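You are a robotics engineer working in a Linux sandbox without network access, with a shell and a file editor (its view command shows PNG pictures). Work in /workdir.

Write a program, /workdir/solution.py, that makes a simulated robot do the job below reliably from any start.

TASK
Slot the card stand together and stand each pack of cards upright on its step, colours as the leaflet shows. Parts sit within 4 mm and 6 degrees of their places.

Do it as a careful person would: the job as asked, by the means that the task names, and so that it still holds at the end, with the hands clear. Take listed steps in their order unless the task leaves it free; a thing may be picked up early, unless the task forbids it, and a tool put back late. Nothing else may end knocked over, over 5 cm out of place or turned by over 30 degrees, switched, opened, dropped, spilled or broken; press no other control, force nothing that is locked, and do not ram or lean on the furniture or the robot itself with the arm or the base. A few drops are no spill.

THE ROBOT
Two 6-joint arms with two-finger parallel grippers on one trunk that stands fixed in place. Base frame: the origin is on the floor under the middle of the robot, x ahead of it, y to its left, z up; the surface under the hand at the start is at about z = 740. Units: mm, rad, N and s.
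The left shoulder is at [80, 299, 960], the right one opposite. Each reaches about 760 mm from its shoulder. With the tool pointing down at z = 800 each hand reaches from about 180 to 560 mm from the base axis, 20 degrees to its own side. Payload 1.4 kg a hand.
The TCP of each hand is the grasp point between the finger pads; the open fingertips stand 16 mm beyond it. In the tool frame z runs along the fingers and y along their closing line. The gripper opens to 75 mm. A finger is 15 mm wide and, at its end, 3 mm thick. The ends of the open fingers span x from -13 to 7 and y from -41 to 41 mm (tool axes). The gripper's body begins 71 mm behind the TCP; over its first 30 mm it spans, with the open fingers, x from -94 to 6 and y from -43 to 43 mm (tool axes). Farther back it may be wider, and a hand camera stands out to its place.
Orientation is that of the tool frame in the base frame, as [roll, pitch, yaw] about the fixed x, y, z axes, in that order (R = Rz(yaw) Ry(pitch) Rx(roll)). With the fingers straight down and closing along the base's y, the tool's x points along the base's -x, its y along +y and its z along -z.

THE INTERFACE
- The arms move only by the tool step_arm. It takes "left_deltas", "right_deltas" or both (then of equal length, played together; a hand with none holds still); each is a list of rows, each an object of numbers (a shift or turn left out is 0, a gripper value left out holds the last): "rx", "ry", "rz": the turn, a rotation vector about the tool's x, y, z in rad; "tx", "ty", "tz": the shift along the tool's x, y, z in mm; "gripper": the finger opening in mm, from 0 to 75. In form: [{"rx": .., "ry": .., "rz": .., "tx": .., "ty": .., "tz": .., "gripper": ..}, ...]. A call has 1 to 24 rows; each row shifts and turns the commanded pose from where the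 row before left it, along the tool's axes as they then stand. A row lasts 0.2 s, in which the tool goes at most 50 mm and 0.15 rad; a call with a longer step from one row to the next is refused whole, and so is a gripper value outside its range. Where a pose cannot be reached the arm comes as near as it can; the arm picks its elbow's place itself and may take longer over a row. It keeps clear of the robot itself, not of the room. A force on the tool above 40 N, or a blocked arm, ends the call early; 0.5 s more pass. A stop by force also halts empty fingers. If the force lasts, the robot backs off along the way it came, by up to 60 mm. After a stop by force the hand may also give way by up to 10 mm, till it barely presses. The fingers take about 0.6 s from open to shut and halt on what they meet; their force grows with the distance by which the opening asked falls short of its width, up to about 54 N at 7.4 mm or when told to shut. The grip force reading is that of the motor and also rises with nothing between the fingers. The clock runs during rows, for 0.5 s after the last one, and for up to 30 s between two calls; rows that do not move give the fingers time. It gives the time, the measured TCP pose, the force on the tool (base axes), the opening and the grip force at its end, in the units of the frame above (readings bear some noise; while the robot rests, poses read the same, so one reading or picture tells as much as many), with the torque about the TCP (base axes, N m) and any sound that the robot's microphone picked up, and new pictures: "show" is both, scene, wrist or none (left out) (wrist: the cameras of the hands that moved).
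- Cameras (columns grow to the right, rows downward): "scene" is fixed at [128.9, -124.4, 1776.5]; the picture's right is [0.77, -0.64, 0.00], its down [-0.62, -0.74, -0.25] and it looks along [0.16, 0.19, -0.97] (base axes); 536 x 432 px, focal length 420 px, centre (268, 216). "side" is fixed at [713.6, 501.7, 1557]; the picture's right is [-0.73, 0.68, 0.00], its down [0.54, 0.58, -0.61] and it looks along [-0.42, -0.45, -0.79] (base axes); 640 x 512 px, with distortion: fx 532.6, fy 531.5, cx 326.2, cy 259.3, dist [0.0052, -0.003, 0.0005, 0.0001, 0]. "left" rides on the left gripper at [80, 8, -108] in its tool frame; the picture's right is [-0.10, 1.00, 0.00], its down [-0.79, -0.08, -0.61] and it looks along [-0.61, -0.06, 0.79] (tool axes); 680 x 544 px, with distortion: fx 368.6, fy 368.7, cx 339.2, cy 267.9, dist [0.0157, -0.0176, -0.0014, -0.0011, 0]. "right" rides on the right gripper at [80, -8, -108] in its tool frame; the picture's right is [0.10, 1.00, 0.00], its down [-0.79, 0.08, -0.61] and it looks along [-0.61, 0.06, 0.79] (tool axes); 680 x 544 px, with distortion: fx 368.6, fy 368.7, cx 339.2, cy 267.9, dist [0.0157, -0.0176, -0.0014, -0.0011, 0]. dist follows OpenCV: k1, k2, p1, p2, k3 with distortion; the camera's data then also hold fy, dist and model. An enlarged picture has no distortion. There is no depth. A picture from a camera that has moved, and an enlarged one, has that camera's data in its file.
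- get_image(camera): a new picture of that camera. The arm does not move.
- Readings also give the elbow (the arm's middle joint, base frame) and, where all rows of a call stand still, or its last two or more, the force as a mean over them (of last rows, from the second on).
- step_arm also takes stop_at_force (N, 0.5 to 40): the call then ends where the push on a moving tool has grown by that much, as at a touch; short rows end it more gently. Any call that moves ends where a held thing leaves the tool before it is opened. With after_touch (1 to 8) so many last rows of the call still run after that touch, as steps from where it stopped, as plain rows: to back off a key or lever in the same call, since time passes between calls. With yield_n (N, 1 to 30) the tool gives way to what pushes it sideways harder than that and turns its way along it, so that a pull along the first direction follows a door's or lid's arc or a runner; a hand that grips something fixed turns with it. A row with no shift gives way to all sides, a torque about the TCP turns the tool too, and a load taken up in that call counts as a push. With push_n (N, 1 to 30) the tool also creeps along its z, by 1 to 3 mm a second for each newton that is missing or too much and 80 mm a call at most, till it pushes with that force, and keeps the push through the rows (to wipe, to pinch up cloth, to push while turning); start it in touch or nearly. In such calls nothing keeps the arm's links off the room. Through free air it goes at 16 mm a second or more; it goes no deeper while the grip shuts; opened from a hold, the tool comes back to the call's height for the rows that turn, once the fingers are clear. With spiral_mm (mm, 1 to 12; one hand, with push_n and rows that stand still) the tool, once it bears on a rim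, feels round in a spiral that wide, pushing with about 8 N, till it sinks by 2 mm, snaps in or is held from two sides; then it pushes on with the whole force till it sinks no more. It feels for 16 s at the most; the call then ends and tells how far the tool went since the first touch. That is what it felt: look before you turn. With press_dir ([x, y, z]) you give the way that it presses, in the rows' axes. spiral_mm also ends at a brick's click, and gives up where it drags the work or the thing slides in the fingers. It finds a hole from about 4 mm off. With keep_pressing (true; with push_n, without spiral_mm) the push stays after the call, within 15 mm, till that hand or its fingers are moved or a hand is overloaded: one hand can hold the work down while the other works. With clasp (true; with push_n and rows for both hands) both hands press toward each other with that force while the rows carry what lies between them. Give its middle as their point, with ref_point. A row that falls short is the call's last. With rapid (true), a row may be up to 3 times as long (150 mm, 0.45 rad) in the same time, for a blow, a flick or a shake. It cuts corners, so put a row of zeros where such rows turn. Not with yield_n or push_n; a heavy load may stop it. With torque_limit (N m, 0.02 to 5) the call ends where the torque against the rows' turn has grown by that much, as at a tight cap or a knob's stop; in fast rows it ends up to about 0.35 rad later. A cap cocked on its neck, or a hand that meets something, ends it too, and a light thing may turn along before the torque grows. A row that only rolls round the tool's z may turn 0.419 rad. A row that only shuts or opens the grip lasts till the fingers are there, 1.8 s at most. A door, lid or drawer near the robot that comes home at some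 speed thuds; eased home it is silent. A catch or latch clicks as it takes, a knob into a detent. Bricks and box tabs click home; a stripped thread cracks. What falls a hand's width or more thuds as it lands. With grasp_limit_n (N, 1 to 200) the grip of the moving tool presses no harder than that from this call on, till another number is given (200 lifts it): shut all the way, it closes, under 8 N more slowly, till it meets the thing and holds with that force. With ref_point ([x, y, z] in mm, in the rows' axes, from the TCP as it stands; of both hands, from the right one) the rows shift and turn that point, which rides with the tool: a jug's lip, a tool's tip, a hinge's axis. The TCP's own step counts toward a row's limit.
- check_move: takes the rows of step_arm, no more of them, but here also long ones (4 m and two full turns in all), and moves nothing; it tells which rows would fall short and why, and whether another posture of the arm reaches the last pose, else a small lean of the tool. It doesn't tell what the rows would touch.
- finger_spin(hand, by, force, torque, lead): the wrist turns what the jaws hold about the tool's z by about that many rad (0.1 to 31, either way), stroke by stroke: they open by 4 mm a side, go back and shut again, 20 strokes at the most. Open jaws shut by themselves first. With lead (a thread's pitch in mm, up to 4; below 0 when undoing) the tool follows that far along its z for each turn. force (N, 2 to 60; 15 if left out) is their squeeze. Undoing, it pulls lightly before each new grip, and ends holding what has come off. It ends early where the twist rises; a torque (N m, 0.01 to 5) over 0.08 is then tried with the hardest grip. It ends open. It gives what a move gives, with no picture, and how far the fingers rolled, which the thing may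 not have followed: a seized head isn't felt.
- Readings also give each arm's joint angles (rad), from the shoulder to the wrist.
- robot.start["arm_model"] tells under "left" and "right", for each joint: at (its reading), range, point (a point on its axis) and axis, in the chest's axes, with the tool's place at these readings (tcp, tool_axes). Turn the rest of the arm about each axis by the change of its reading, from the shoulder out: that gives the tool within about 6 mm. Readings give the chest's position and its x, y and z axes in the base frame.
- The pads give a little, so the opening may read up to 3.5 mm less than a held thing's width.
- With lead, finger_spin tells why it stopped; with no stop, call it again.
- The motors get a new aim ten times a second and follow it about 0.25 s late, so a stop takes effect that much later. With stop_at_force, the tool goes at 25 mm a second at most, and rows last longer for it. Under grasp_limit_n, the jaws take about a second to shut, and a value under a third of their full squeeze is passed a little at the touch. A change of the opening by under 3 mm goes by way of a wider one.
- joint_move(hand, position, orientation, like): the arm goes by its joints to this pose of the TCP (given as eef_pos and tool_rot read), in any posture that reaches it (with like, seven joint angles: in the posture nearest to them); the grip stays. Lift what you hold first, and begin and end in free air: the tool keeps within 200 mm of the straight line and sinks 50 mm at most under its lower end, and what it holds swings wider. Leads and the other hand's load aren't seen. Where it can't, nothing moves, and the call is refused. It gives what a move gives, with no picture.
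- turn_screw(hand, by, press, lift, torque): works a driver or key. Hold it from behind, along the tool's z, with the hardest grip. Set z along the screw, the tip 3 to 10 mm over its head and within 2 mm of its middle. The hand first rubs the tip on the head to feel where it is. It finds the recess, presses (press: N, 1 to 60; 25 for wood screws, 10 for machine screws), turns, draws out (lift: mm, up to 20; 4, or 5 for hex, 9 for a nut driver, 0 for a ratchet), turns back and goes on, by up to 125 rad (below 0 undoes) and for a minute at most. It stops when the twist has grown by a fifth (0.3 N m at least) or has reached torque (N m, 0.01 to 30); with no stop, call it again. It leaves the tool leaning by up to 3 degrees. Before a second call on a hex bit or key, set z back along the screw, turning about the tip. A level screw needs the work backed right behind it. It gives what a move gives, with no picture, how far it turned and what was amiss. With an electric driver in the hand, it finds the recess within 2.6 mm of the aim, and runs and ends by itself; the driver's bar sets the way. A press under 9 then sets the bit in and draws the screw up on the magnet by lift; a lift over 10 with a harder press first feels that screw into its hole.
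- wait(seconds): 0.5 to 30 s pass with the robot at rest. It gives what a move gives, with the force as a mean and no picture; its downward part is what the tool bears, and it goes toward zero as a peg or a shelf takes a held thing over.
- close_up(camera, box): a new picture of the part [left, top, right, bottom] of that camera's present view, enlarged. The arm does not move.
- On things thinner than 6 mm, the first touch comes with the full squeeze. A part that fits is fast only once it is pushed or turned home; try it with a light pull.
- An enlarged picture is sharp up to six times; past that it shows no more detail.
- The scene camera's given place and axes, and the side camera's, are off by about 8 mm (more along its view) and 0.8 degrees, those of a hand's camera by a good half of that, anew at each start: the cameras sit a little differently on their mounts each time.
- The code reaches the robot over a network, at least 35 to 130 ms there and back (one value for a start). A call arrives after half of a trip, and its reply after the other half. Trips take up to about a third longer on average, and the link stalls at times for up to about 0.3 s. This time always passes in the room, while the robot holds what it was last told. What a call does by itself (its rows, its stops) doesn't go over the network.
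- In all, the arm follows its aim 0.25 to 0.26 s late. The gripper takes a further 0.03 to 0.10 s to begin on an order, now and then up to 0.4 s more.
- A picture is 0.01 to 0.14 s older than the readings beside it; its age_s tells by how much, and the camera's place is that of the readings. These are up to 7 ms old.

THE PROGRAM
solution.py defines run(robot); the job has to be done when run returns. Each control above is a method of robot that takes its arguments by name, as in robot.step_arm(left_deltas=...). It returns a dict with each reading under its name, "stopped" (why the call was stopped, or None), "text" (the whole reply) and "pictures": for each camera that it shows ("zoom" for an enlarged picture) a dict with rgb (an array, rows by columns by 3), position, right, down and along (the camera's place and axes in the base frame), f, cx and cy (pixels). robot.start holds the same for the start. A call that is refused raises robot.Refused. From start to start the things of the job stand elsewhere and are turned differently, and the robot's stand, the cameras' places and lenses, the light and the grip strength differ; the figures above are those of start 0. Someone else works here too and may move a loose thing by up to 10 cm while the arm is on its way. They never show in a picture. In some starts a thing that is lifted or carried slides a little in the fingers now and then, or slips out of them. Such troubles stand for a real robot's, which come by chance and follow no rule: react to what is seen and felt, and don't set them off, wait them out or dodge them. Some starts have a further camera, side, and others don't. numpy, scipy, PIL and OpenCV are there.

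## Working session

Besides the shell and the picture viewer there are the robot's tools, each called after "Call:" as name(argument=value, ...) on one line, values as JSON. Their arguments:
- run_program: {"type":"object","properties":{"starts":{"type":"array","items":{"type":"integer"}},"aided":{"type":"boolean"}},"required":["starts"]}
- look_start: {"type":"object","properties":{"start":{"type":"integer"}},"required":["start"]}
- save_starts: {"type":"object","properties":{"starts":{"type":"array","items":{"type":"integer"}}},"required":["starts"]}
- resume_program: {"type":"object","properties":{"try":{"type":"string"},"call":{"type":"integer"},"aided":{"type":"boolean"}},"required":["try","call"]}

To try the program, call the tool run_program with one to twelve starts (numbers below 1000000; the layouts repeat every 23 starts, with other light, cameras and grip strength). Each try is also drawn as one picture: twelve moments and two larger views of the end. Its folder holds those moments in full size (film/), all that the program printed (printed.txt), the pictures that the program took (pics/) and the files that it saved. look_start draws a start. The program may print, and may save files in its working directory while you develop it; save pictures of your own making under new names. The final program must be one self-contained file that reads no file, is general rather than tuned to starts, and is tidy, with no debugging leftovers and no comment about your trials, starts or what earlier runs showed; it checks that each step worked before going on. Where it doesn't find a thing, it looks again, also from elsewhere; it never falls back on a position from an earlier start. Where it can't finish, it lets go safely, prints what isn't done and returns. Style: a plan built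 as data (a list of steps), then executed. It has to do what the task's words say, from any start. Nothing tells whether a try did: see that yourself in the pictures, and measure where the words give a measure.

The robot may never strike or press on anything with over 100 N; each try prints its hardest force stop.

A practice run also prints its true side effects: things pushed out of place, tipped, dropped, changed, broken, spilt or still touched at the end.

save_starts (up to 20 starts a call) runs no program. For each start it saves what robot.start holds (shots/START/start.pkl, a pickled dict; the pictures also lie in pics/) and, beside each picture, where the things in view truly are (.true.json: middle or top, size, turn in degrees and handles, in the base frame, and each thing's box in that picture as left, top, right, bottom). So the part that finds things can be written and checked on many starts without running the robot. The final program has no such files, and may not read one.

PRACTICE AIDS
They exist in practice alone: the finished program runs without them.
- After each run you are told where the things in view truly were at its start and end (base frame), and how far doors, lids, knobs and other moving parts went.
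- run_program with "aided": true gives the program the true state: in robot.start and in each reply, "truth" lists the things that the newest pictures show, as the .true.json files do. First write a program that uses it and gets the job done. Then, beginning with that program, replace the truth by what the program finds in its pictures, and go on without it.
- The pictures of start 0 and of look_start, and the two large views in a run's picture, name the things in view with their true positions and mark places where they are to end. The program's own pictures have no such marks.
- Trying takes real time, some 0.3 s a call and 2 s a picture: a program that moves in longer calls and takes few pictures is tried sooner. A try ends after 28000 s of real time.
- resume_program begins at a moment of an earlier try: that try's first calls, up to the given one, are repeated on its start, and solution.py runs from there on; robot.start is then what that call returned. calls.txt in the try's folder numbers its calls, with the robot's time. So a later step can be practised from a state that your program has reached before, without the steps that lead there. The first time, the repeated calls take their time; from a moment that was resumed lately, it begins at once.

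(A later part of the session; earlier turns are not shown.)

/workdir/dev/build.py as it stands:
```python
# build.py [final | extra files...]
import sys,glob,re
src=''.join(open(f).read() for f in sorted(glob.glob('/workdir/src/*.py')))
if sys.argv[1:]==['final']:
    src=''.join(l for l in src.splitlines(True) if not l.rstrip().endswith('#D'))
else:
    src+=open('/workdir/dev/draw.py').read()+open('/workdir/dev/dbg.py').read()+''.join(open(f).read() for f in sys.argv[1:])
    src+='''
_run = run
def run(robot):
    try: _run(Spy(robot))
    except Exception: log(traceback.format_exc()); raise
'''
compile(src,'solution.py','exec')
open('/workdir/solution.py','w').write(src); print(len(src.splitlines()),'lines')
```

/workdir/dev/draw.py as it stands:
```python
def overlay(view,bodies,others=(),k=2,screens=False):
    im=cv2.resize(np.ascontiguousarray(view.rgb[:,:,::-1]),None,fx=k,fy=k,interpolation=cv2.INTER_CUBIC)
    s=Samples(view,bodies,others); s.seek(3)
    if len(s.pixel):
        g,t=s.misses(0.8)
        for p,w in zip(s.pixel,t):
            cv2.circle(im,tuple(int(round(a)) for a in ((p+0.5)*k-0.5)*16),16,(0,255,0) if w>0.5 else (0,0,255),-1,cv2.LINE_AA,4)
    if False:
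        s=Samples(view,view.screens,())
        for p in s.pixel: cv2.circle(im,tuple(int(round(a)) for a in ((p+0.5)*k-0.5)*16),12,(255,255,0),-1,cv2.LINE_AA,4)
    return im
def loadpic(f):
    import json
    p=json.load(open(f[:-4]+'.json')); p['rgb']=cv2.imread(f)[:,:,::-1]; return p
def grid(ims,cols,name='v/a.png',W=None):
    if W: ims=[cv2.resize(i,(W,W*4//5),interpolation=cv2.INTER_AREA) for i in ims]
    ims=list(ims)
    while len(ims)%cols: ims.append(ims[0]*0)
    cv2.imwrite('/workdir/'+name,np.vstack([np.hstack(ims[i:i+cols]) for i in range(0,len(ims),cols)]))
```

Call:
run_program(starts=[116,118,119,120,121,125,126,128,130,132,134,137])

```text
start 116: the program ran to its end; ended at 1242 s after 545 calls; force stops 0; side effects: none; picture: runs/035_start116/film.png
truly, at the start (base frame, mm): card stand base middle [507.0, 34.0, 749.0], turned 112.0 degrees; stepped cheek middle [500.0, 393.0, 838.0], turned -90.0 degrees; stepped cheek middle [529.0, -312.0, 838.0], turned -78.0 degrees; teal name slat middle [400.0, 275.0, 790.0], turned -90.0 degrees; plain slat middle [440.0, 275.0, 790.0], turned -90.0 degrees; plain slat middle [480.0, 275.0, 790.0], turned -90.0 degrees; plain slat middle [520.0, 275.0, 790.0], turned -90.0 degrees; plain slat middle [560.0, 275.0, 790.0], turned -90.0 degrees; plain slat middle [600.0, 275.0, 790.0], turned -90.0 degrees; yellow notecard pack middle [506.0, -198.0, 793.0], turned -78.0 degrees; pink notecard pack middle [602.0, -179.0, 793.0], turned -78.0 degrees; green notecard pack middle [410.0, -218.0, 793.0], turned -78.0 degrees; purple notecard pack middle [458.0, -208.0, 793.0], turned -78.0 degrees; blue notecard pack middle [554.0, -188.0, 793.0], turned -78.0 degrees;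 card pack tray middle [513.0, -234.0, 756.0], turned -78.0 degrees; slat tray middle [500.0, 305.0, 756.0], turned -90.0 degrees
truly, at the end (base frame, mm): card stand base middle [412.0, 1.0, 749.0], turned -90.0 degrees; stepped cheek middle [412.0, 46.0, 837.0], turned -90.0 degrees; stepped cheek middle [412.0, -44.0, 837.0], turned -90.0 degrees; teal name slat middle [359.0, 2.0, 802.0], turned -90.0 degrees; plain slat middle [381.0, 2.0, 828.0], turned -90.0 degrees; plain slat middle [402.0, 1.0, 854.0], turned -90.0 degrees; plain slat middle [422.0, 1.0, 880.0], turned -90.0 degrees; plain slat middle [443.0, 1.0, 906.0], turned -90.0 degrees; plain slat middle [464.0, 1.0, 932.0], turned -90.0 degrees; yellow notecard pack middle [367.0, 0.0, 859.0], turned -90.0 degrees; pink notecard pack middle [390.0, 1.0, 885.0], turned -90.0 degrees; green notecard pack middle [410.0, 1.0, 911.0], turned -90.0 degrees; purple notecard pack middle [430.0, 0.0, 937.0], turned -90.0 degrees; blue notecard pack middle [452.0, 1.0, 963.0], turned -90.0 degrees; slat tray middle [496.0, 306.0, 756.0], turned -89.0 degrees; card pack tray middle [508.0, -234.0, 756.0], turned -78.0 degrees
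The stand is slotted together and every pack stands on its step.

start 118: the program ran to its end; ended at 1284 s after 560 calls; force stops 0; side effects: none; picture: runs/035_start118/film.png
truly, at the start (base frame, mm): card stand base middle [449.0, 15.0, 749.0], turned -17.0 degrees; stepped cheek middle [492.0, 353.0, 838.0], turned -85.0 degrees; stepped cheek middle [519.0, -357.0, 838.0], turned -86.0 degrees; teal name slat middle [403.0, 226.0, 790.0], turned -85.0 degrees; plain slat middle [443.0, 230.0, 790.0], turned -85.0 degrees; plain slat middle [483.0, 233.0, 790.0], turned -85.0 degrees; plain slat middle [523.0, 237.0, 790.0], turned -85.0 degrees; plain slat middle [562.0, 241.0, 790.0], turned -85.0 degrees; plain slat middle [602.0, 245.0, 790.0], turned -85.0 degrees; yellow notecard pack middle [512.0, -241.0, 793.0], turned -86.0 degrees; pink notecard pack middle [610.0, -235.0, 793.0], turned -86.0 degrees; green notecard pack middle [414.0, -247.0, 793.0], turned -86.0 degrees; purple notecard pack middle [463.0, -244.0, 793.0], turned -86.0 degrees; blue notecard pack middle [561.0, -238.0, 793.0], turned -86.0 degrees; slat tray middle [500.0, 265.0, 756.0], turned -85.0 degrees; card pack tray middle [514.0, -277.0, 756.0], turned -86.0 degrees
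truly, at the end (base frame, mm): card stand base middle [414.0, -29.0, 749.0], turned -90.0 degrees; stepped cheek middle [413.0, 16.0, 837.0], turned -90.0 degrees; stepped cheek middle [414.0, -74.0, 837.0], turned -90.0 degrees; teal name slat middle [361.0, -29.0, 802.0], turned -90.0 degrees; plain slat middle [382.0, -29.0, 828.0], turned -90.0 degrees; plain slat middle [403.0, -29.0, 854.0], turned -90.0 degrees; plain slat middle [423.0, -29.0, 880.0], turned -90.0 degrees; plain slat middle [445.0, -29.0, 906.0], turned -90.0 degrees; plain slat middle [466.0, -29.0, 932.0], turned -90.0 degrees; yellow notecard pack middle [370.0, -32.0, 859.0], turned -90.0 degrees; pink notecard pack middle [392.0, -32.0, 885.0], turned -90.0 degrees; green notecard pack middle [412.0, -31.0, 911.0], turned -90.0 degrees; purple notecard pack middle [432.0, -31.0, 937.0], turned -89.0 degrees; blue notecard pack middle [455.0, -32.0, 963.0], turned -90.0 degrees; slat tray middle [500.0, 265.0, 756.0], turned -84.0 degrees; card pack tray middle [514.0, -277.0, 756.0], turned -86.0 degrees
The stand is slotted together and every pack stands on its step.

start 119: the program ran to its end; ended at 1174 s after 523 calls; force stops 0; side effects: none; picture: runs/035_start119/film.png
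truly, at the start (base frame, mm): card stand base middle [435.0, -9.0, 749.0], turned 161.0 degrees; stepped cheek middle [485.0, 343.0, 838.0], turned -83.0 degrees; stepped cheek middle [505.0, -355.0, 838.0], turned -95.0 degrees; teal name slat middle [400.0, 214.0, 790.0], turned -83.0 degrees; plain slat middle [439.0, 219.0, 790.0], turned -83.0 degrees; plain slat middle [479.0, 224.0, 790.0], turned -83.0 degrees; plain slat middle [519.0, 228.0, 790.0], turned -83.0 degrees; plain slat middle [559.0, 233.0, 790.0], turned -83.0 degrees; plain slat middle [598.0, 238.0, 790.0], turned -83.0 degrees; yellow notecard pack middle [514.0, -239.0, 793.0], turned -95.0 degrees; pink notecard pack middle [612.0, -247.0, 793.0], turned -95.0 degrees; green notecard pack middle [417.0, -231.0, 793.0], turned -95.0 degrees; purple notecard pack middle [465.0, -235.0, 793.0], turned -95.0 degrees; blue notecard pack middle [563.0, -243.0, 793.0], turned -95.0 degrees; card pack tray middle [511.0, -275.0, 756.0], turned -95.0 degrees; slat tray middle [495.0, 256.0, 756.0], turned -83.0 degrees
truly, at the end (base frame, mm): card stand base middle [406.0, -14.0, 749.0], turned -90.0 degrees; stepped cheek middle [406.0, 31.0, 837.0], turned -90.0 degrees; stepped cheek middle [406.0, -59.0, 837.0], turned -90.0 degrees; teal name slat middle [354.0, -14.0, 802.0], turned -90.0 degrees; plain slat middle [375.0, -14.0, 828.0], turned -90.0 degrees; plain slat middle [396.0, -14.0, 854.0], turned -90.0 degrees; plain slat middle [417.0, -14.0, 880.0], turned -90.0 degrees; plain slat middle [438.0, -14.0, 906.0], turned -90.0 degrees; plain slat middle [459.0, -15.0, 932.0], turned -90.0 degrees; yellow notecard pack middle [363.0, -16.0, 859.0], turned -90.0 degrees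; pink notecard pack middle [383.0, -15.0, 885.0], turned -90.0 degrees; green notecard pack middle [406.0, -16.0, 911.0], turned -90.0 degrees; purple notecard pack middle [425.0, -15.0, 937.0], turned -90.0 degrees; blue notecard pack middle [448.0, -16.0, 963.0], turned -90.0 degrees; slat tray middle [495.0, 256.0, 756.0], turned -83.0 degrees; card pack tray middle [511.0, -275.0, 756.0], turned -95.0 degrees
The stand is slotted together and every pack stands on its step.

start 120: the program ran to its end; ended at 1902 s after 815 calls; force stops 0; side effects: none; picture: runs/035_start120/film.png
truly, at the start (base frame, mm): card stand base middle [509.0, 69.0, 749.0], turned -161.0 degrees; stepped cheek middle [475.0, 459.0, 838.0], turned -113.0 degrees; stepped cheek middle [457.0, -259.0, 838.0], turned -93.0 degrees; teal name slat middle [338.0, 388.0, 790.0], turned -113.0 degrees; plain slat middle [375.0, 373.0, 790.0], turned -113.0 degrees; plain slat middle [412.0, 357.0, 790.0], turned -113.0 degrees; plain slat middle [448.0, 342.0, 790.0], turned -113.0 degrees; plain slat middle [485.0, 327.0, 790.0], turned -113.0 degrees; plain slat middle [522.0, 311.0, 790.0], turned -113.0 degrees; yellow notecard pack middle [463.0, -143.0, 793.0], turned -93.0 degrees; pink notecard pack middle [561.0, -148.0, 793.0], turned -93.0 degrees; green notecard pack middle [365.0, -138.0, 793.0], turned -93.0 degrees; purple notecard pack middle [414.0, -141.0, 793.0], turned -93.0 degrees; blue notecard pack middle [512.0, -146.0, 793.0], turned -93.0 degrees; slat tray middle [442.0, 377.0, 756.0], turned -113.0 degrees; card pack tray middle [461.0, -179.0, 756.0], turned -93.0 degrees
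truly, at the end (base frame, mm): card stand base middle [356.0, 60.0, 749.0], turned -89.0 degrees; stepped cheek middle [354.0, 105.0, 837.0], turned -89.0 degrees; stepped cheek middle [357.0, 15.0, 837.0], turned -89.0 degrees; teal name slat middle [303.0, 59.0, 802.0], turned -89.0 degrees; plain slat middle [324.0, 60.0, 828.0], turned -88.0 degrees; plain slat middle [345.0, 60.0, 854.0], turned -89.0 degrees; plain slat middle [365.0, 60.0, 880.0], turned -89.0 degrees; plain slat middle [387.0, 61.0, 906.0], turned -89.0 degrees; plain slat middle [408.0, 61.0, 932.0], turned -88.0 degrees; yellow notecard pack middle [311.0, 58.0, 859.0], turned -89.0 degrees; pink notecard pack middle [333.0, 62.0, 885.0], turned -88.0 degrees; green notecard pack middle [353.0, 58.0, 911.0], turned -89.0 degrees; purple notecard pack middle [374.0, 60.0, 937.0], turned -89.0 degrees; blue notecard pack middle [397.0, 61.0, 963.0], turned -88.0 degrees; slat tray middle [441.0, 377.0, 756.0], turned -113.0 degrees
While trying to slot in slat 1: the slat does not go in
While trying to slot in slat 1: the slat does not go in
While trying to slot in slat 1: the slat does not go in
The stand is slotted together and every pack stands on its step.

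start 121: the program ran to its end; ended at 1088 s after 512 calls; force stops 0; side effects: none; picture: runs/035_start121/film.png
truly, at the start (base frame, mm): card stand base middle [460.0, -15.0, 749.0], turned -157.0 degrees; stepped cheek middle [461.0, 353.0, 838.0], turned -101.0 degrees; stepped cheek middle [450.0, -345.0, 838.0], turned -90.0 degrees; teal name slat middle [339.0, 257.0, 790.0], turned -101.0 degrees; plain slat middle [379.0, 249.0, 790.0], turned -101.0 degrees; plain slat middle [418.0, 241.0, 790.0], turned -101.0 degrees; plain slat middle [457.0, 233.0, 790.0], turned -101.0 degrees; plain slat middle [496.0, 225.0, 790.0], turned -101.0 degrees; plain slat middle [535.0, 217.0, 790.0], turned -101.0 degrees; yellow notecard pack middle [450.0, -229.0, 793.0], turned -90.0 degrees; pink notecard pack middle [548.0, -229.0, 793.0], turned -90.0 degrees; green notecard pack middle [352.0, -229.0, 793.0], turned -90.0 degrees; purple notecard pack middle [401.0, -229.0, 793.0], turned -90.0 degrees; blue notecard pack middle [499.0, -229.0, 793.0], turned -90.0 degrees; slat tray middle [443.0, 266.0, 756.0], turned -101.0 degrees; card pack tray middle [450.0, -265.0, 756.0], turned -90.0 degrees
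truly, at the end (base frame, mm): card stand base middle [357.0, -21.0, 749.0], turned -90.0 degrees; stepped cheek middle [357.0, 24.0, 837.0], turned -90.0 degrees; stepped cheek middle [358.0, -66.0, 837.0], turned -90.0 degrees; teal name slat middle [305.0, -22.0, 802.0], turned -89.0 degrees; plain slat middle [326.0, -22.0, 828.0], turned -89.0 degrees; plain slat middle [347.0, -21.0, 854.0], turned -90.0 degrees; plain slat middle [368.0, -21.0, 880.0], turned -89.0 degrees; plain slat middle [389.0, -21.0, 906.0], turned -89.0 degrees; plain slat middle [410.0, -21.0, 932.0], turned -89.0 degrees; yellow notecard pack middle [317.0, -22.0, 859.0], turned -89.0 degrees; pink notecard pack middle [337.0, -23.0, 885.0], turned -90.0 degrees; green notecard pack middle [356.0, -22.0, 911.0], turned -89.0 degrees; purple notecard pack middle [377.0, -21.0, 937.0], turned -89.0 degrees; blue notecard pack middle [398.0, -20.0, 963.0], turned -89.0 degrees; slat tray middle [443.0, 266.0, 756.0], turned -101.0 degrees; card pack tray middle [450.0, -265.0, 756.0], turned -90.0 degrees
The stand is slotted together and every pack stands on its step.

start 125: the program ran to its end; ended at 1315 s after 566 calls; force stops 0; side effects: none; picture: runs/035_start125/film.png
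truly, at the start (base frame, mm): card stand base middle [395.0, -131.0, 749.0], turned 92.0 degrees; stepped cheek middle [486.0, 248.0, 838.0], turned -85.0 degrees; stepped cheek middle [508.0, -455.0, 838.0], turned -92.0 degrees; teal name slat middle [397.0, 122.0, 790.0], turned -85.0 degrees; plain slat middle [437.0, 125.0, 790.0], turned -85.0 degrees; plain slat middle [477.0, 129.0, 790.0], turned -85.0 degrees; plain slat middle [517.0, 132.0, 790.0], turned -85.0 degrees; plain slat middle [556.0, 136.0, 790.0], turned -85.0 degrees; plain slat middle [596.0, 139.0, 790.0], turned -85.0 degrees; yellow notecard pack middle [511.0, -339.0, 793.0], turned -92.0 degrees; pink notecard pack middle [609.0, -342.0, 793.0], turned -92.0 degrees; green notecard pack middle [413.0, -336.0, 793.0], turned -92.0 degrees; purple notecard pack middle [462.0, -338.0, 793.0], turned -92.0 degrees; blue notecard pack middle [560.0, -340.0, 793.0], turned -92.0 degrees; slat tray middle [494.0, 160.0, 756.0], turned -85.0 degrees; card pack tray middle [510.0, -375.0, 756.0], turned -92.0 degrees
truly, at the end (base frame, mm): card stand base middle [413.0, -84.0, 749.0], turned -92.0 degrees; stepped cheek middle [414.0, -39.0, 837.0], turned -92.0 degrees; stepped cheek middle [412.0, -129.0, 837.0], turned -92.0 degrees; teal name slat middle [361.0, -83.0, 802.0], turned -91.0 degrees; plain slat middle [381.0, -83.0, 828.0], turned -91.0 degrees; plain slat middle [402.0, -84.0, 854.0], turned -91.0 degrees; plain slat middle [423.0, -85.0, 880.0], turned -91.0 degrees; plain slat middle [444.0, -85.0, 906.0], turned -91.0 degrees; plain slat middle [466.0, -86.0, 932.0], turned -91.0 degrees; yellow notecard pack middle [371.0, -85.0, 859.0], turned -91.0 degrees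; pink notecard pack middle [390.0, -83.0, 885.0], turned -91.0 degrees; green notecard pack middle [410.0, -84.0, 911.0], turned -91.0 degrees; purple notecard pack middle [432.0, -87.0, 937.0], turned -91.0 degrees; blue notecard pack middle [453.0, -86.0, 963.0], turned -91.0 degrees; card pack tray middle [506.0, -373.0, 756.0], turned -90.0 degrees
The stand is slotted together and every pack stands on its step.

start 126: the program ran to its end; ended at 1113 s after 527 calls; force stops 0; side effects: none; picture: runs/035_start126/film.png
truly, at the start (base frame, mm): card stand base middle [401.0, 36.0, 749.0], turned -101.0 degrees; stepped cheek middle [400.0, 393.0, 838.0], turned -90.0 degrees; stepped cheek middle [404.0, -318.0, 838.0], turned -81.0 degrees; teal name slat middle [300.0, 275.0, 790.0], turned -90.0 degrees; plain slat middle [340.0, 275.0, 790.0], turned -90.0 degrees; plain slat middle [380.0, 275.0, 790.0], turned -90.0 degrees; plain slat middle [420.0, 275.0, 790.0], turned -90.0 degrees; plain slat middle [460.0, 275.0, 790.0], turned -90.0 degrees; plain slat middle [500.0, 275.0, 790.0], turned -90.0 degrees; yellow notecard pack middle [385.0, -204.0, 793.0], turned -81.0 degrees; pink notecard pack middle [482.0, -188.0, 793.0], turned -81.0 degrees; green notecard pack middle [289.0, -220.0, 793.0], turned -81.0 degrees; purple notecard pack middle [337.0, -212.0, 793.0], turned -81.0 degrees; blue notecard pack middle [434.0, -196.0, 793.0], turned -81.0 degrees; slat tray middle [400.0, 305.0, 756.0], turned -90.0 degrees; card pack tray middle [391.0, -240.0, 756.0], turned -81.0 degrees
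truly, at the end (base frame, mm): card stand base middle [362.0, 6.0, 749.0], turned -90.0 degrees; stepped cheek middle [363.0, 51.0, 837.0], turned -90.0 degrees; stepped cheek middle [363.0, -39.0, 837.0], turned -90.0 degrees; teal name slat middle [310.0, 7.0, 802.0], turned -90.0 degrees; plain slat middle [331.0, 7.0, 828.0], turned -90.0 degrees; plain slat middle [352.0, 7.0, 854.0], turned -90.0 degrees; plain slat middle [374.0, 6.0, 880.0], turned -90.0 degrees; plain slat middle [394.0, 6.0, 906.0], turned -90.0 degrees; plain slat middle [415.0, 6.0, 932.0], turned -90.0 degrees; yellow notecard pack middle [320.0, 6.0, 859.0], turned -90.0 degrees; pink notecard pack middle [342.0, 5.0, 885.0], turned -90.0 degrees; green notecard pack middle [361.0, 5.0, 911.0], turned -90.0 degrees; purple notecard pack middle [384.0, 7.0, 937.0], turned -90.0 degrees; blue notecard pack middle [403.0, 5.0, 963.0], turned -90.0 degrees; slat tray middle [400.0, 305.0, 756.0], turned -90.0 degrees; card pack tray middle [391.0, -240.0, 756.0], turned -81.0 degrees
The stand is slotted together and every pack stands on its step.

start 128: the program ran to its end; ended at 1148 s after 523 calls; force stops 0; side effects: none; picture: runs/035_start128/film.png
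truly, at the start (base frame, mm): card stand base middle [439.0, -100.0, 749.0], turned -64.0 degrees; stepped cheek middle [500.0, 254.0, 838.0], turned -90.0 degrees; stepped cheek middle [508.0, -469.0, 838.0], turned -85.0 degrees; teal name slat middle [399.0, 136.0, 790.0], turned -90.0 degrees; plain slat middle [439.0, 136.0, 790.0], turned -90.0 degrees; plain slat middle [479.0, 136.0, 790.0], turned -90.0 degrees; plain slat middle [519.0, 135.0, 790.0], turned -90.0 degrees; plain slat middle [559.0, 135.0, 790.0], turned -90.0 degrees; plain slat middle [599.0, 135.0, 790.0], turned -90.0 degrees; yellow notecard pack middle [499.0, -353.0, 793.0], turned -85.0 degrees; pink notecard pack middle [596.0, -345.0, 793.0], turned -85.0 degrees; green notecard pack middle [401.0, -361.0, 793.0], turned -85.0 degrees; purple notecard pack middle [450.0, -357.0, 793.0], turned -85.0 degrees; blue notecard pack middle [547.0, -349.0, 793.0], turned -85.0 degrees; slat tray middle [500.0, 166.0, 756.0], turned -90.0 degrees; card pack tray middle [501.0, -389.0, 756.0], turned -85.0 degrees
truly, at the end (base frame, mm): card stand base middle [407.0, -74.0, 749.0], turned -91.0 degrees; stepped cheek middle [408.0, -29.0, 837.0], turned -91.0 degrees; stepped cheek middle [407.0, -119.0, 837.0], turned -91.0 degrees; teal name slat middle [355.0, -73.0, 802.0], turned -91.0 degrees; plain slat middle [376.0, -73.0, 828.0], turned -91.0 degrees; plain slat middle [397.0, -73.0, 854.0], turned -91.0 degrees; plain slat middle [418.0, -74.0, 880.0], turned -91.0 degrees; plain slat middle [438.0, -74.0, 906.0], turned -90.0 degrees; plain slat middle [460.0, -74.0, 932.0], turned -90.0 degrees; yellow notecard pack middle [365.0, -74.0, 859.0], turned -91.0 degrees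; pink notecard pack middle [387.0, -75.0, 885.0], turned -91.0 degrees; green notecard pack middle [407.0, -74.0, 911.0], turned -91.0 degrees; purple notecard pack middle [426.0, -74.0, 937.0], turned -91.0 degrees; blue notecard pack middle [447.0, -75.0, 963.0], turned -90.0 degrees; card pack tray middle [501.0, -389.0, 756.0], turned -85.0 degrees
While trying to stand its pack on step 3: the base is not where it should be
The stand is slotted together and every pack stands on its step.

start 130: the program ran to its end; ended at 1108 s after 502 calls; force stops 0; side effects: none; picture: runs/035_start130/film.png
truly, at the start (base frame, mm): card stand base middle [465.0, -99.0, 749.0], turned 33.0 degrees; stepped cheek middle [493.0, 258.0, 838.0], turned -92.0 degrees; stepped cheek middle [494.0, -445.0, 838.0], turned -89.0 degrees; teal name slat middle [390.0, 142.0, 790.0], turned -92.0 degrees; plain slat middle [430.0, 141.0, 790.0], turned -92.0 degrees; plain slat middle [470.0, 140.0, 790.0], turned -92.0 degrees; plain slat middle [510.0, 139.0, 790.0], turned -92.0 degrees; plain slat middle [550.0, 138.0, 790.0], turned -92.0 degrees; plain slat middle [590.0, 137.0, 790.0], turned -92.0 degrees; yellow notecard pack middle [493.0, -329.0, 793.0], turned -89.0 degrees; pink notecard pack middle [591.0, -328.0, 793.0], turned -89.0 degrees; green notecard pack middle [395.0, -330.0, 793.0], turned -89.0 degrees; purple notecard pack middle [444.0, -330.0, 793.0], turned -89.0 degrees; blue notecard pack middle [542.0, -329.0, 793.0], turned -89.0 degrees; card pack tray middle [493.0, -365.0, 756.0], turned -89.0 degrees; slat tray middle [491.0, 170.0, 756.0], turned -92.0 degrees
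truly, at the end (base frame, mm): card stand base middle [394.0, -65.0, 749.0], turned -91.0 degrees; stepped cheek middle [394.0, -20.0, 837.0], turned -91.0 degrees; stepped cheek middle [394.0, -110.0, 837.0], turned -91.0 degrees; teal name slat middle [341.0, -65.0, 802.0], turned -90.0 degrees; plain slat middle [362.0, -65.0, 828.0], turned -90.0 degrees; plain slat middle [384.0, -65.0, 854.0], turned -90.0 degrees; plain slat middle [404.0, -65.0, 880.0], turned -90.0 degrees; plain slat middle [425.0, -65.0, 906.0], turned -90.0 degrees; plain slat middle [446.0, -65.0, 932.0], turned -90.0 degrees; yellow notecard pack middle [350.0, -66.0, 859.0], turned -90.0 degrees; pink notecard pack middle [371.0, -66.0, 885.0], turned -90.0 degrees; green notecard pack middle [393.0, -66.0, 911.0], turned -90.0 degrees; purple notecard pack middle [412.0, -66.0, 937.0], turned -90.0 degrees; blue notecard pack middle [434.0, -67.0, 963.0], turned -90.0 degrees; card pack tray middle [493.0, -365.0, 756.0], turned -89.0 degrees
The stand is slotted together and every pack stands on its step.

start 132: the program ran to its end; ended at 1173 s after 515 calls; force stops 0; side effects: none; picture: runs/035_start132/film.png
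truly, at the start (base frame, mm): card stand base middle [466.0, 16.0, 749.0], turned -6.0 degrees; stepped cheek middle [507.0, 363.0, 838.0], turned -92.0 degrees; stepped cheek middle [507.0, -353.0, 838.0], turned -94.0 degrees; teal name slat middle [402.0, 249.0, 790.0], turned -92.0 degrees; plain slat middle [442.0, 248.0, 790.0], turned -92.0 degrees; plain slat middle [482.0, 246.0, 790.0], turned -92.0 degrees; plain slat middle [522.0, 244.0, 790.0], turned -92.0 degrees; plain slat middle [562.0, 243.0, 790.0], turned -92.0 degrees; plain slat middle [602.0, 241.0, 790.0], turned -92.0 degrees; yellow notecard pack middle [515.0, -237.0, 793.0], turned -94.0 degrees; pink notecard pack middle [613.0, -244.0, 793.0], turned -94.0 degrees; green notecard pack middle [417.0, -230.0, 793.0], turned -94.0 degrees; purple notecard pack middle [466.0, -234.0, 793.0], turned -94.0 degrees; blue notecard pack middle [564.0, -241.0, 793.0], turned -94.0 degrees; card pack tray middle [512.0, -273.0, 756.0], turned -94.0 degrees; slat tray middle [503.0, 275.0, 756.0], turned -92.0 degrees
truly, at the end (base frame, mm): card stand base middle [412.0, -8.0, 749.0], turned -89.0 degrees; stepped cheek middle [411.0, 37.0, 837.0], turned -89.0 degrees; stepped cheek middle [413.0, -53.0, 837.0], turned -89.0 degrees; teal name slat middle [360.0, -8.0, 802.0], turned -89.0 degrees; plain slat middle [381.0, -8.0, 828.0], turned -89.0 degrees; plain slat middle [401.0, -8.0, 854.0], turned -89.0 degrees; plain slat middle [423.0, -8.0, 880.0], turned -89.0 degrees; plain slat middle [443.0, -7.0, 906.0], turned -89.0 degrees; plain slat middle [464.0, -7.0, 932.0], turned -89.0 degrees; yellow notecard pack middle [369.0, -10.0, 859.0], turned -89.0 degrees; pink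 notecard pack middle [390.0, -7.0, 885.0], turned -89.0 degrees; green notecard pack middle [410.0, -8.0, 911.0], turned -89.0 degrees; purple notecard pack middle [433.0, -9.0, 937.0], turned -89.0 degrees; blue notecard pack middle [452.0, -8.0, 963.0], turned -89.0 degrees; card pack tray middle [512.0, -273.0, 756.0], turned -94.0 degrees; slat tray middle [497.0, 276.0, 756.0], turned -93.0 degrees
The stand is slotted together and every pack stands on its step.

start 134: the program ran to its end; ended at 1221 s after 538 calls; force stops 0; side effects: none; picture: runs/035_start134/film.png
truly, at the start (base frame, mm): card stand base middle [545.0, 40.0, 749.0], turned -19.0 degrees; stepped cheek middle [500.0, 393.0, 838.0], turned -90.0 degrees; stepped cheek middle [529.0, -314.0, 838.0], turned -73.0 degrees; teal name slat middle [400.0, 275.0, 790.0], turned -90.0 degrees; plain slat middle [440.0, 275.0, 790.0], turned -90.0 degrees; plain slat middle [480.0, 275.0, 790.0], turned -90.0 degrees; plain slat middle [520.0, 275.0, 790.0], turned -90.0 degrees; plain slat middle [560.0, 275.0, 790.0], turned -90.0 degrees; plain slat middle [600.0, 275.0, 790.0], turned -90.0 degrees; yellow notecard pack middle [495.0, -203.0, 793.0], turned -73.0 degrees; pink notecard pack middle [589.0, -175.0, 793.0], turned -73.0 degrees; green notecard pack middle [401.0, -232.0, 793.0], turned -73.0 degrees; purple notecard pack middle [448.0, -218.0, 793.0], turned -73.0 degrees; blue notecard pack middle [542.0, -189.0, 793.0], turned -73.0 degrees; slat tray middle [500.0, 305.0, 756.0], turned -90.0 degrees; card pack tray middle [505.0, -238.0, 756.0], turned -73.0 degrees
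truly, at the end (base frame, mm): card stand base middle [407.0, -2.0, 749.0], turned -90.0 degrees; stepped cheek middle [407.0, 43.0, 837.0], turned -90.0 degrees; stepped cheek middle [408.0, -47.0, 837.0], turned -90.0 degrees; teal name slat middle [355.0, -3.0, 802.0], turned -90.0 degrees; plain slat middle [376.0, -3.0, 828.0], turned -90.0 degrees; plain slat middle [397.0, -2.0, 854.0], turned -90.0 degrees; plain slat middle [418.0, -2.0, 880.0], turned -89.0 degrees; plain slat middle [439.0, -2.0, 906.0], turned -90.0 degrees; plain slat middle [460.0, -2.0, 932.0], turned -90.0 degrees; yellow notecard pack middle [364.0, -4.0, 859.0], turned -90.0 degrees; pink notecard pack middle [385.0, -4.0, 885.0], turned -90.0 degrees; green notecard pack middle [407.0, -4.0, 911.0], turned -90.0 degrees; purple notecard pack middle [429.0, -5.0, 937.0], turned -90.0 degrees; blue notecard pack middle [450.0, -4.0, 963.0], turned -90.0 degrees; slat tray middle [499.0, 305.0, 756.0], turned -90.0 degrees; card pack tray middle [503.0, -237.0, 756.0], turned -72.0 degrees
The stand is slotted together and every pack stands on its step.

start 137: the program ran to its end; ended at 1222 s after 552 calls; force stops 0; side effects: none; picture: runs/035_start137/film.png
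truly, at the start (base frame, mm): card stand base middle [467.0, -27.0, 749.0], turned -32.0 degrees; stepped cheek middle [454.0, 355.0, 838.0], turned -94.0 degrees; stepped cheek middle [464.0, -367.0, 838.0], turned -82.0 degrees; teal name slat middle [346.0, 244.0, 790.0], turned -94.0 degrees; plain slat middle [386.0, 241.0, 790.0], turned -94.0 degrees; plain slat middle [426.0, 239.0, 790.0], turned -94.0 degrees; plain slat middle [466.0, 236.0, 790.0], turned -94.0 degrees; plain slat middle [506.0, 233.0, 790.0], turned -94.0 degrees; plain slat middle [545.0, 230.0, 790.0], turned -94.0 degrees; yellow notecard pack middle [447.0, -253.0, 793.0], turned -82.0 degrees; pink notecard pack middle [544.0, -238.0, 793.0], turned -82.0 degrees; green notecard pack middle [350.0, -267.0, 793.0], turned -82.0 degrees; purple notecard pack middle [398.0, -260.0, 793.0], turned -82.0 degrees; blue notecard pack middle [495.0, -245.0, 793.0], turned -82.0 degrees; card pack tray middle [452.0, -288.0, 756.0], turned -82.0 degrees; slat tray middle [448.0, 267.0, 756.0], turned -94.0 degrees
truly, at the end (base frame, mm): card stand base middle [361.0, -22.0, 749.0], turned -90.0 degrees; stepped cheek middle [362.0, 23.0, 837.0], turned -90.0 degrees; stepped cheek middle [362.0, -67.0, 837.0], turned -90.0 degrees; teal name slat middle [309.0, -22.0, 802.0], turned -90.0 degrees; plain slat middle [330.0, -22.0, 828.0], turned -90.0 degrees; plain slat middle [351.0, -22.0, 854.0], turned -90.0 degrees; plain slat middle [372.0, -22.0, 880.0], turned -90.0 degrees; plain slat middle [393.0, -21.0, 906.0], turned -90.0 degrees; plain slat middle [414.0, -21.0, 932.0], turned -90.0 degrees; yellow notecard pack middle [320.0, -23.0, 859.0], turned -89.0 degrees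; pink notecard pack middle [341.0, -21.0, 885.0], turned -90.0 degrees; green notecard pack middle [360.0, -22.0, 911.0], turned -90.0 degrees; purple notecard pack middle [381.0, -22.0, 937.0], turned -90.0 degrees; blue notecard pack middle [402.0, -24.0, 963.0], turned -89.0 degrees; slat tray middle [447.0, 267.0, 756.0], turned -94.0 degrees; card pack tray middle [452.0, -288.0, 756.0], turned -81.0 degrees
The stand is slotted together and every pack stands on its step.
```

```bash
cd /workdir && cp solution.py dev/solution_035.py && cp -r src src_v7 && ls runs/035_start120 runs/035_start120/film && cat runs/035_start120/printed.txt | cut -c1-300 && cat dev/packs.py dev/truth.py | head -60
```

```text
runs/035_start120:
calls.txt
film
film.png
pics
printed.txt
solution.py

runs/035_start120/film:
00_0s.png
01_34s.png
02_94s.png
03_161s.png
04_263s.png
05_418s.png
06_649s.png
07_805s.png
08_992s.png
09_1227s.png
10_1599s.png
11_1902s.png
While trying to slot in slat 1: the slat does not go in
While trying to slot in slat 1: the slat does not go in
While trying to slot in slat 1: the slat does not go in
The stand is slotted together and every pack stands on its step.
import sys,glob,re,numpy as np
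np.set_printoptions(precision=1,suppress=True,linewidth=200)
def nums(l): return np.array([float(x) for x in re.findall(r'\[([^\]]*)\]',l)[1].split()])
R=[]
for d in sorted(sum([glob.glob('/workdir/runs/%s*'%a) for a in sys.argv[1:]],[])):
    try: s=open(d+'/log.txt').read()
    except: continue
    if ' inspect ' not in s: continue
    ins=[np.array([[float(x) for x in l.strip(' []').split()] for l in p.split('\n')[1:6]]) for p in s.split(' inspect ')[1:]]
    rows=[]
    for k,p in enumerate(s.split('STEP stand its')[1:]):
        L=[l for l in p.split('\n') if ' rests ' in l]; W=[l for l in p.split('\n') if ' watch ' in l]
        rows.append((nums(L[0])[1],nums(L[-2])[1],nums(L[-1])[1],nums(W[-1])[1],ins[-1][k,1],len(L),ins[0][k,4],nums(L[-1])[4]))
    rows=np.array(rows); R+=list(rows); print(d[-12:],'pre',rows[:,1],'post',rows[:,2],'insp',rows[:,4],'lean',rows[:,6],rows[:,7],len(ins))
R=np.array(R); np.set_printoptions(precision=2); print('mean',R.mean(0),'sd',R.std(0)); 
for k in (1,2,3): print(k,(R[:,4]-R[:,k]).mean().round(2),(R[:,4]-R[:,k]).std().round(2))
print(np.linalg.lstsq(np.c_[R[:,2],R[:,3],R[:,0]*0+1],R[:,4],rcond=None)[:2])
import json,glob
def truth(s):
    T={}
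    for f in glob.glob(f'/workdir/shots/{s}/pics/*.true.json'):
        for t in json.load(open(f))['things']: T[(t['name'],tuple(t['centre']))]=t
    return list(T.values())
```

View /workdir/runs/035_start120/film.png

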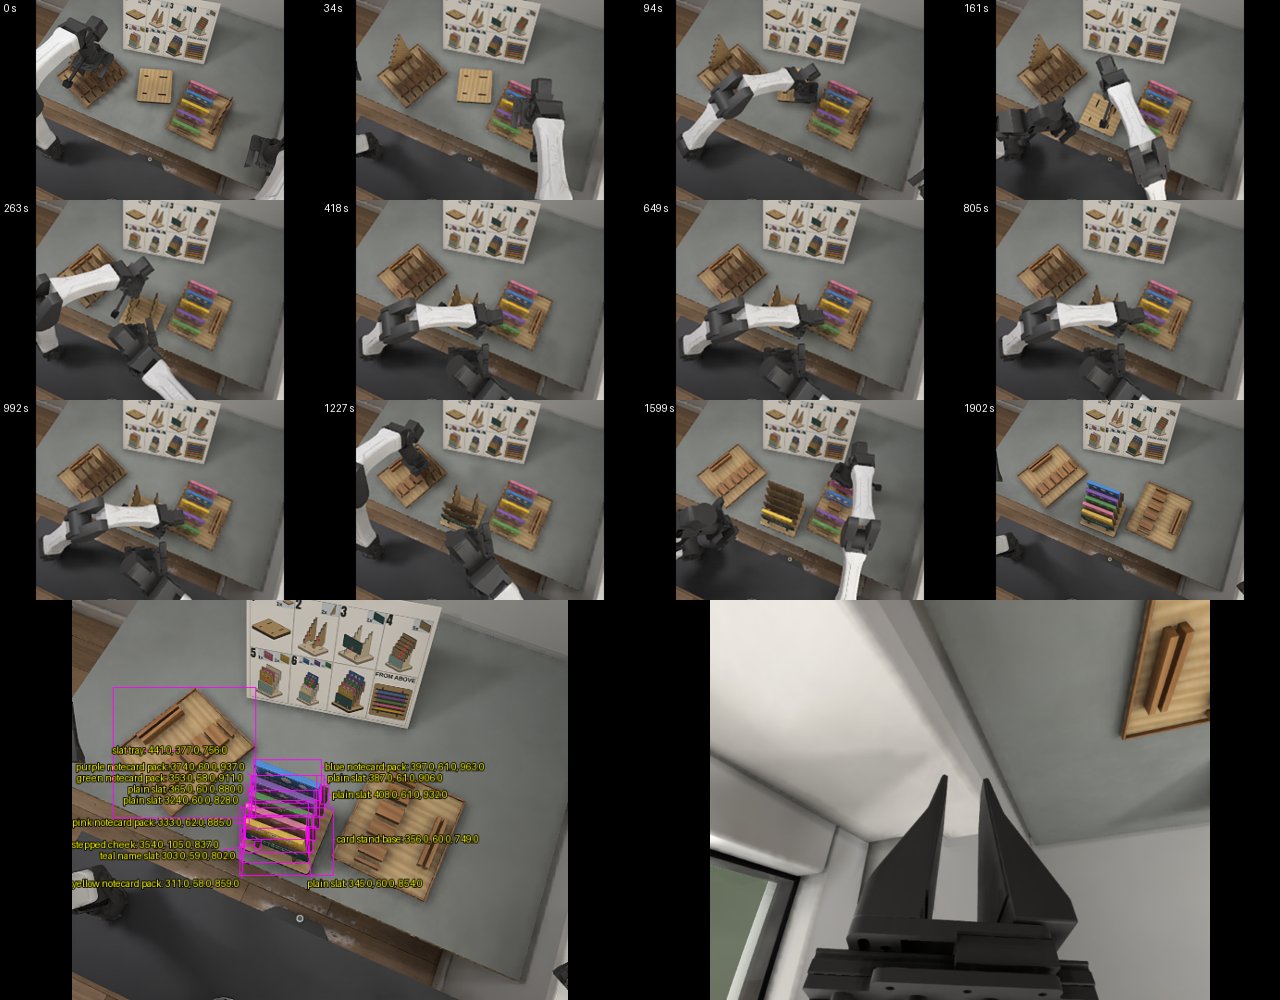

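```bash
cd /workdir && python3 dev/build.py && cat dev/dbg.py && cat dev/ov.py
```

```text
1826 lines


# ---- debugging aids
import pickle, time, os, traceback
np.set_printoptions(precision=2, suppress=True, linewidth=220)
SIX = np.array([1, 1, 1, DEG, DEG, DEG])
DBG = dict(n=0, calls=0, t0=time.time(), sim=0, truth=None)
def log(*a):
    with open('log.txt', 'a') as f: print('[%d %ds %ds]' % (DBG['calls'], DBG['sim'], time.time() - DBG['t0']), *a, file=f)
def shot(views, bodies, others, *a):
    for v in views:
        DBG['n'] += 1
        os.makedirs('ov', exist_ok=True)
        cv2.imwrite('ov/%03d.jpg' % DBG['n'], overlay(v, bodies, others, k=1.5))
    log('   shot', DBG['n'], *a)
class Spy:
    def __init__(s, r): s.r = r; s.start = r.start; s.Refused = r.Refused
    def __getattr__(s, k):
        if k.startswith('__') or k == 'r': raise AttributeError(k)
        def f(**kw):
            r = getattr(s.r, k)(**kw); DBG['calls'] += 1; DBG['sim'] = r.get('time_s', DBG['sim'])
            for t in r.get('truth') or []:
                if 'centre' in t and not any(w in t['name'] for w in ('plain', 'cheek')):
                    now = np.r_[t['centre'], t.get('yaw', 0)]; was = DBG.setdefault(t['name'], now)
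                    if np.abs(now - was).max() > 2.5 and ('tray' in t['name'] or 'base' in t['name']):
                        log('TRUE move', t['name'], was, now); DBG[t['name']] = now
            odd = [l for l in r['text'].split('\n') if not l.startswith(('left_', 'right_', 'chest', 'time_s', 'left joints', 'right joints'))]
            if k == 'step_arm' and odd: log('   TEXT', odd)
            return r
        return f
    def __getstate__(s): return {}
import sys,glob,cv2,numpy as np,os
run=sorted(glob.glob('/workdir/runs/'+(sys.argv[1] if sys.argv[1]!='last' else '')+'*'),key=os.path.getmtime)[-1]
cols=int(sys.argv[2]); idx=[]
for a in sys.argv[3:]: idx+=list(range(int(a.split('-')[0]),int(a.split('-')[-1])+1))
fs=[f for f in (['%s/ov/%03d.jpg'%(run,i) for i in idx] or sorted(glob.glob(run+'/ov/*'))) if os.path.exists(f)]
W=int(os.environ.get('W',1800//cols));H=W*4//5
ims=[]
for f in fs:
    im=cv2.resize(cv2.imread(f),(W,H),interpolation=cv2.INTER_AREA); cv2.putText(im,os.path.basename(f)[:-4],(5,18),0,0.6,(0,255,255),2); ims.append(im)
while len(ims)%cols: ims.append(ims[0]*0)
cv2.imwrite('/workdir/v/a.png',np.vstack([np.hstack(ims[i:i+cols]) for i in range(0,len(ims),cols)]))
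```

Call:
run_program(starts=[120,118,116], aided=true)

```text
start 120: the program ran to its end; ended at 1231 s after 536 calls; force stops 0; side effects: none; picture: runs/036_start120/film.png
truly, at the start (base frame, mm): card stand base middle [509.0, 69.0, 749.0], turned -161.0 degrees; stepped cheek middle [475.0, 459.0, 838.0], turned -113.0 degrees; stepped cheek middle [457.0, -259.0, 838.0], turned -93.0 degrees; teal name slat middle [338.0, 388.0, 790.0], turned -113.0 degrees; plain slat middle [375.0, 373.0, 790.0], turned -113.0 degrees; plain slat middle [412.0, 357.0, 790.0], turned -113.0 degrees; plain slat middle [448.0, 342.0, 790.0], turned -113.0 degrees; plain slat middle [485.0, 327.0, 790.0], turned -113.0 degrees; plain slat middle [522.0, 311.0, 790.0], turned -113.0 degrees; yellow notecard pack middle [463.0, -143.0, 793.0], turned -93.0 degrees; pink notecard pack middle [561.0, -148.0, 793.0], turned -93.0 degrees; green notecard pack middle [365.0, -138.0, 793.0], turned -93.0 degrees; purple notecard pack middle [414.0, -141.0, 793.0], turned -93.0 degrees; blue notecard pack middle [512.0, -146.0, 793.0], turned -93.0 degrees; slat tray middle [442.0, 377.0, 756.0], turned -113.0 degrees; card pack tray middle [461.0, -179.0, 756.0], turned -93.0 degrees
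truly, at the end (base frame, mm): card stand base middle [356.0, 63.0, 749.0], turned -89.0 degrees; stepped cheek middle [355.0, 108.0, 837.0], turned -89.0 degrees; stepped cheek middle [357.0, 18.0, 837.0], turned -89.0 degrees; teal name slat middle [304.0, 62.0, 802.0], turned -89.0 degrees; plain slat middle [325.0, 62.0, 828.0], turned -89.0 degrees; plain slat middle [346.0, 63.0, 854.0], turned -89.0 degrees; plain slat middle [366.0, 63.0, 880.0], turned -89.0 degrees; plain slat middle [387.0, 63.0, 906.0], turned -89.0 degrees; plain slat middle [409.0, 64.0, 932.0], turned -89.0 degrees; yellow notecard pack middle [313.0, 61.0, 859.0], turned -89.0 degrees; pink notecard pack middle [335.0, 62.0, 885.0], turned -89.0 degrees; green notecard pack middle [355.0, 62.0, 911.0], turned -89.0 degrees; purple notecard pack middle [375.0, 62.0, 937.0], turned -89.0 degrees; blue notecard pack middle [396.0, 61.0, 963.0], turned -89.0 degrees; slat tray middle [440.0, 378.0, 756.0], turned -113.0 degrees
The stand is slotted together and every pack stands on its step.

start 118: the program ran to its end; ended at 1174 s after 519 calls; force stops 0; side effects: none; picture: runs/036_start118/film.png
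truly, at the start (base frame, mm): card stand base middle [449.0, 15.0, 749.0], turned -17.0 degrees; stepped cheek middle [492.0, 353.0, 838.0], turned -85.0 degrees; stepped cheek middle [519.0, -357.0, 838.0], turned -86.0 degrees; teal name slat middle [403.0, 226.0, 790.0], turned -85.0 degrees; plain slat middle [443.0, 230.0, 790.0], turned -85.0 degrees; plain slat middle [483.0, 233.0, 790.0], turned -85.0 degrees; plain slat middle [523.0, 237.0, 790.0], turned -85.0 degrees; plain slat middle [562.0, 241.0, 790.0], turned -85.0 degrees; plain slat middle [602.0, 245.0, 790.0], turned -85.0 degrees; yellow notecard pack middle [512.0, -241.0, 793.0], turned -86.0 degrees; pink notecard pack middle [610.0, -235.0, 793.0], turned -86.0 degrees; green notecard pack middle [414.0, -247.0, 793.0], turned -86.0 degrees; purple notecard pack middle [463.0, -244.0, 793.0], turned -86.0 degrees; blue notecard pack middle [561.0, -238.0, 793.0], turned -86.0 degrees; slat tray middle [500.0, 265.0, 756.0], turned -85.0 degrees; card pack tray middle [514.0, -277.0, 756.0], turned -86.0 degrees
truly, at the end (base frame, mm): card stand base middle [415.0, -28.0, 749.0], turned -90.0 degrees; stepped cheek middle [415.0, 17.0, 837.0], turned -90.0 degrees; stepped cheek middle [415.0, -73.0, 837.0], turned -90.0 degrees; teal name slat middle [362.0, -28.0, 802.0], turned -90.0 degrees; plain slat middle [383.0, -28.0, 828.0], turned -90.0 degrees; plain slat middle [405.0, -28.0, 854.0], turned -90.0 degrees; plain slat middle [425.0, -28.0, 880.0], turned -90.0 degrees; plain slat middle [447.0, -28.0, 906.0], turned -90.0 degrees; plain slat middle [468.0, -28.0, 932.0], turned -90.0 degrees; yellow notecard pack middle [371.0, -29.0, 859.0], turned -90.0 degrees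; pink notecard pack middle [391.0, -27.0, 885.0], turned -90.0 degrees; green notecard pack middle [414.0, -29.0, 911.0], turned -90.0 degrees; purple notecard pack middle [434.0, -30.0, 937.0], turned -90.0 degrees; blue notecard pack middle [455.0, -29.0, 963.0], turned -90.0 degrees; slat tray middle [497.0, 265.0, 756.0], turned -85.0 degrees; card pack tray middle [514.0, -276.0, 756.0], turned -86.0 degrees
The stand is slotted together and every pack stands on its step.

start 116: the program ran to its end; ended at 1243 s after 550 calls; force stops 0; side effects: none; picture: runs/036_start116/film.png
truly, at the start (base frame, mm): card stand base middle [507.0, 34.0, 749.0], turned 112.0 degrees; stepped cheek middle [500.0, 393.0, 838.0], turned -90.0 degrees; stepped cheek middle [529.0, -312.0, 838.0], turned -78.0 degrees; teal name slat middle [400.0, 275.0, 790.0], turned -90.0 degrees; plain slat middle [440.0, 275.0, 790.0], turned -90.0 degrees; plain slat middle [480.0, 275.0, 790.0], turned -90.0 degrees; plain slat middle [520.0, 275.0, 790.0], turned -90.0 degrees; plain slat middle [560.0, 275.0, 790.0], turned -90.0 degrees; plain slat middle [600.0, 275.0, 790.0], turned -90.0 degrees; yellow notecard pack middle [506.0, -198.0, 793.0], turned -78.0 degrees; pink notecard pack middle [602.0, -179.0, 793.0], turned -78.0 degrees; green notecard pack middle [410.0, -218.0, 793.0], turned -78.0 degrees; purple notecard pack middle [458.0, -208.0, 793.0], turned -78.0 degrees; blue notecard pack middle [554.0, -188.0, 793.0], turned -78.0 degrees; card pack tray middle [513.0, -234.0, 756.0], turned -78.0 degrees; slat tray middle [500.0, 305.0, 756.0], turned -90.0 degrees
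truly, at the end (base frame, mm): card stand base middle [413.0, -5.0, 749.0], turned -91.0 degrees; stepped cheek middle [414.0, 40.0, 837.0], turned -91.0 degrees; stepped cheek middle [413.0, -50.0, 837.0], turned -91.0 degrees; teal name slat middle [362.0, -5.0, 802.0], turned -91.0 degrees; plain slat middle [382.0, -5.0, 828.0], turned -91.0 degrees; plain slat middle [403.0, -5.0, 854.0], turned -91.0 degrees; plain slat middle [423.0, -5.0, 880.0], turned -91.0 degrees; plain slat middle [446.0, -6.0, 906.0], turned -91.0 degrees; plain slat middle [466.0, -6.0, 932.0], turned -90.0 degrees; yellow notecard pack middle [371.0, -6.0, 859.0], turned -91.0 degrees; pink notecard pack middle [391.0, -5.0, 885.0], turned -91.0 degrees; green notecard pack middle [411.0, -4.0, 911.0], turned -91.0 degrees; purple notecard pack middle [432.0, -7.0, 937.0], turned -90.0 degrees; blue notecard pack middle [455.0, -7.0, 963.0], turned -91.0 degrees; slat tray middle [496.0, 306.0, 756.0], turned -90.0 degrees; card pack tray middle [508.0, -234.0, 756.0], turned -78.0 degrees
While trying to set out the base: the base is not where it should be
While trying to stand its pack on step 3: the base is not where it should be
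The stand is slotted together and every pack stands on its step.
```

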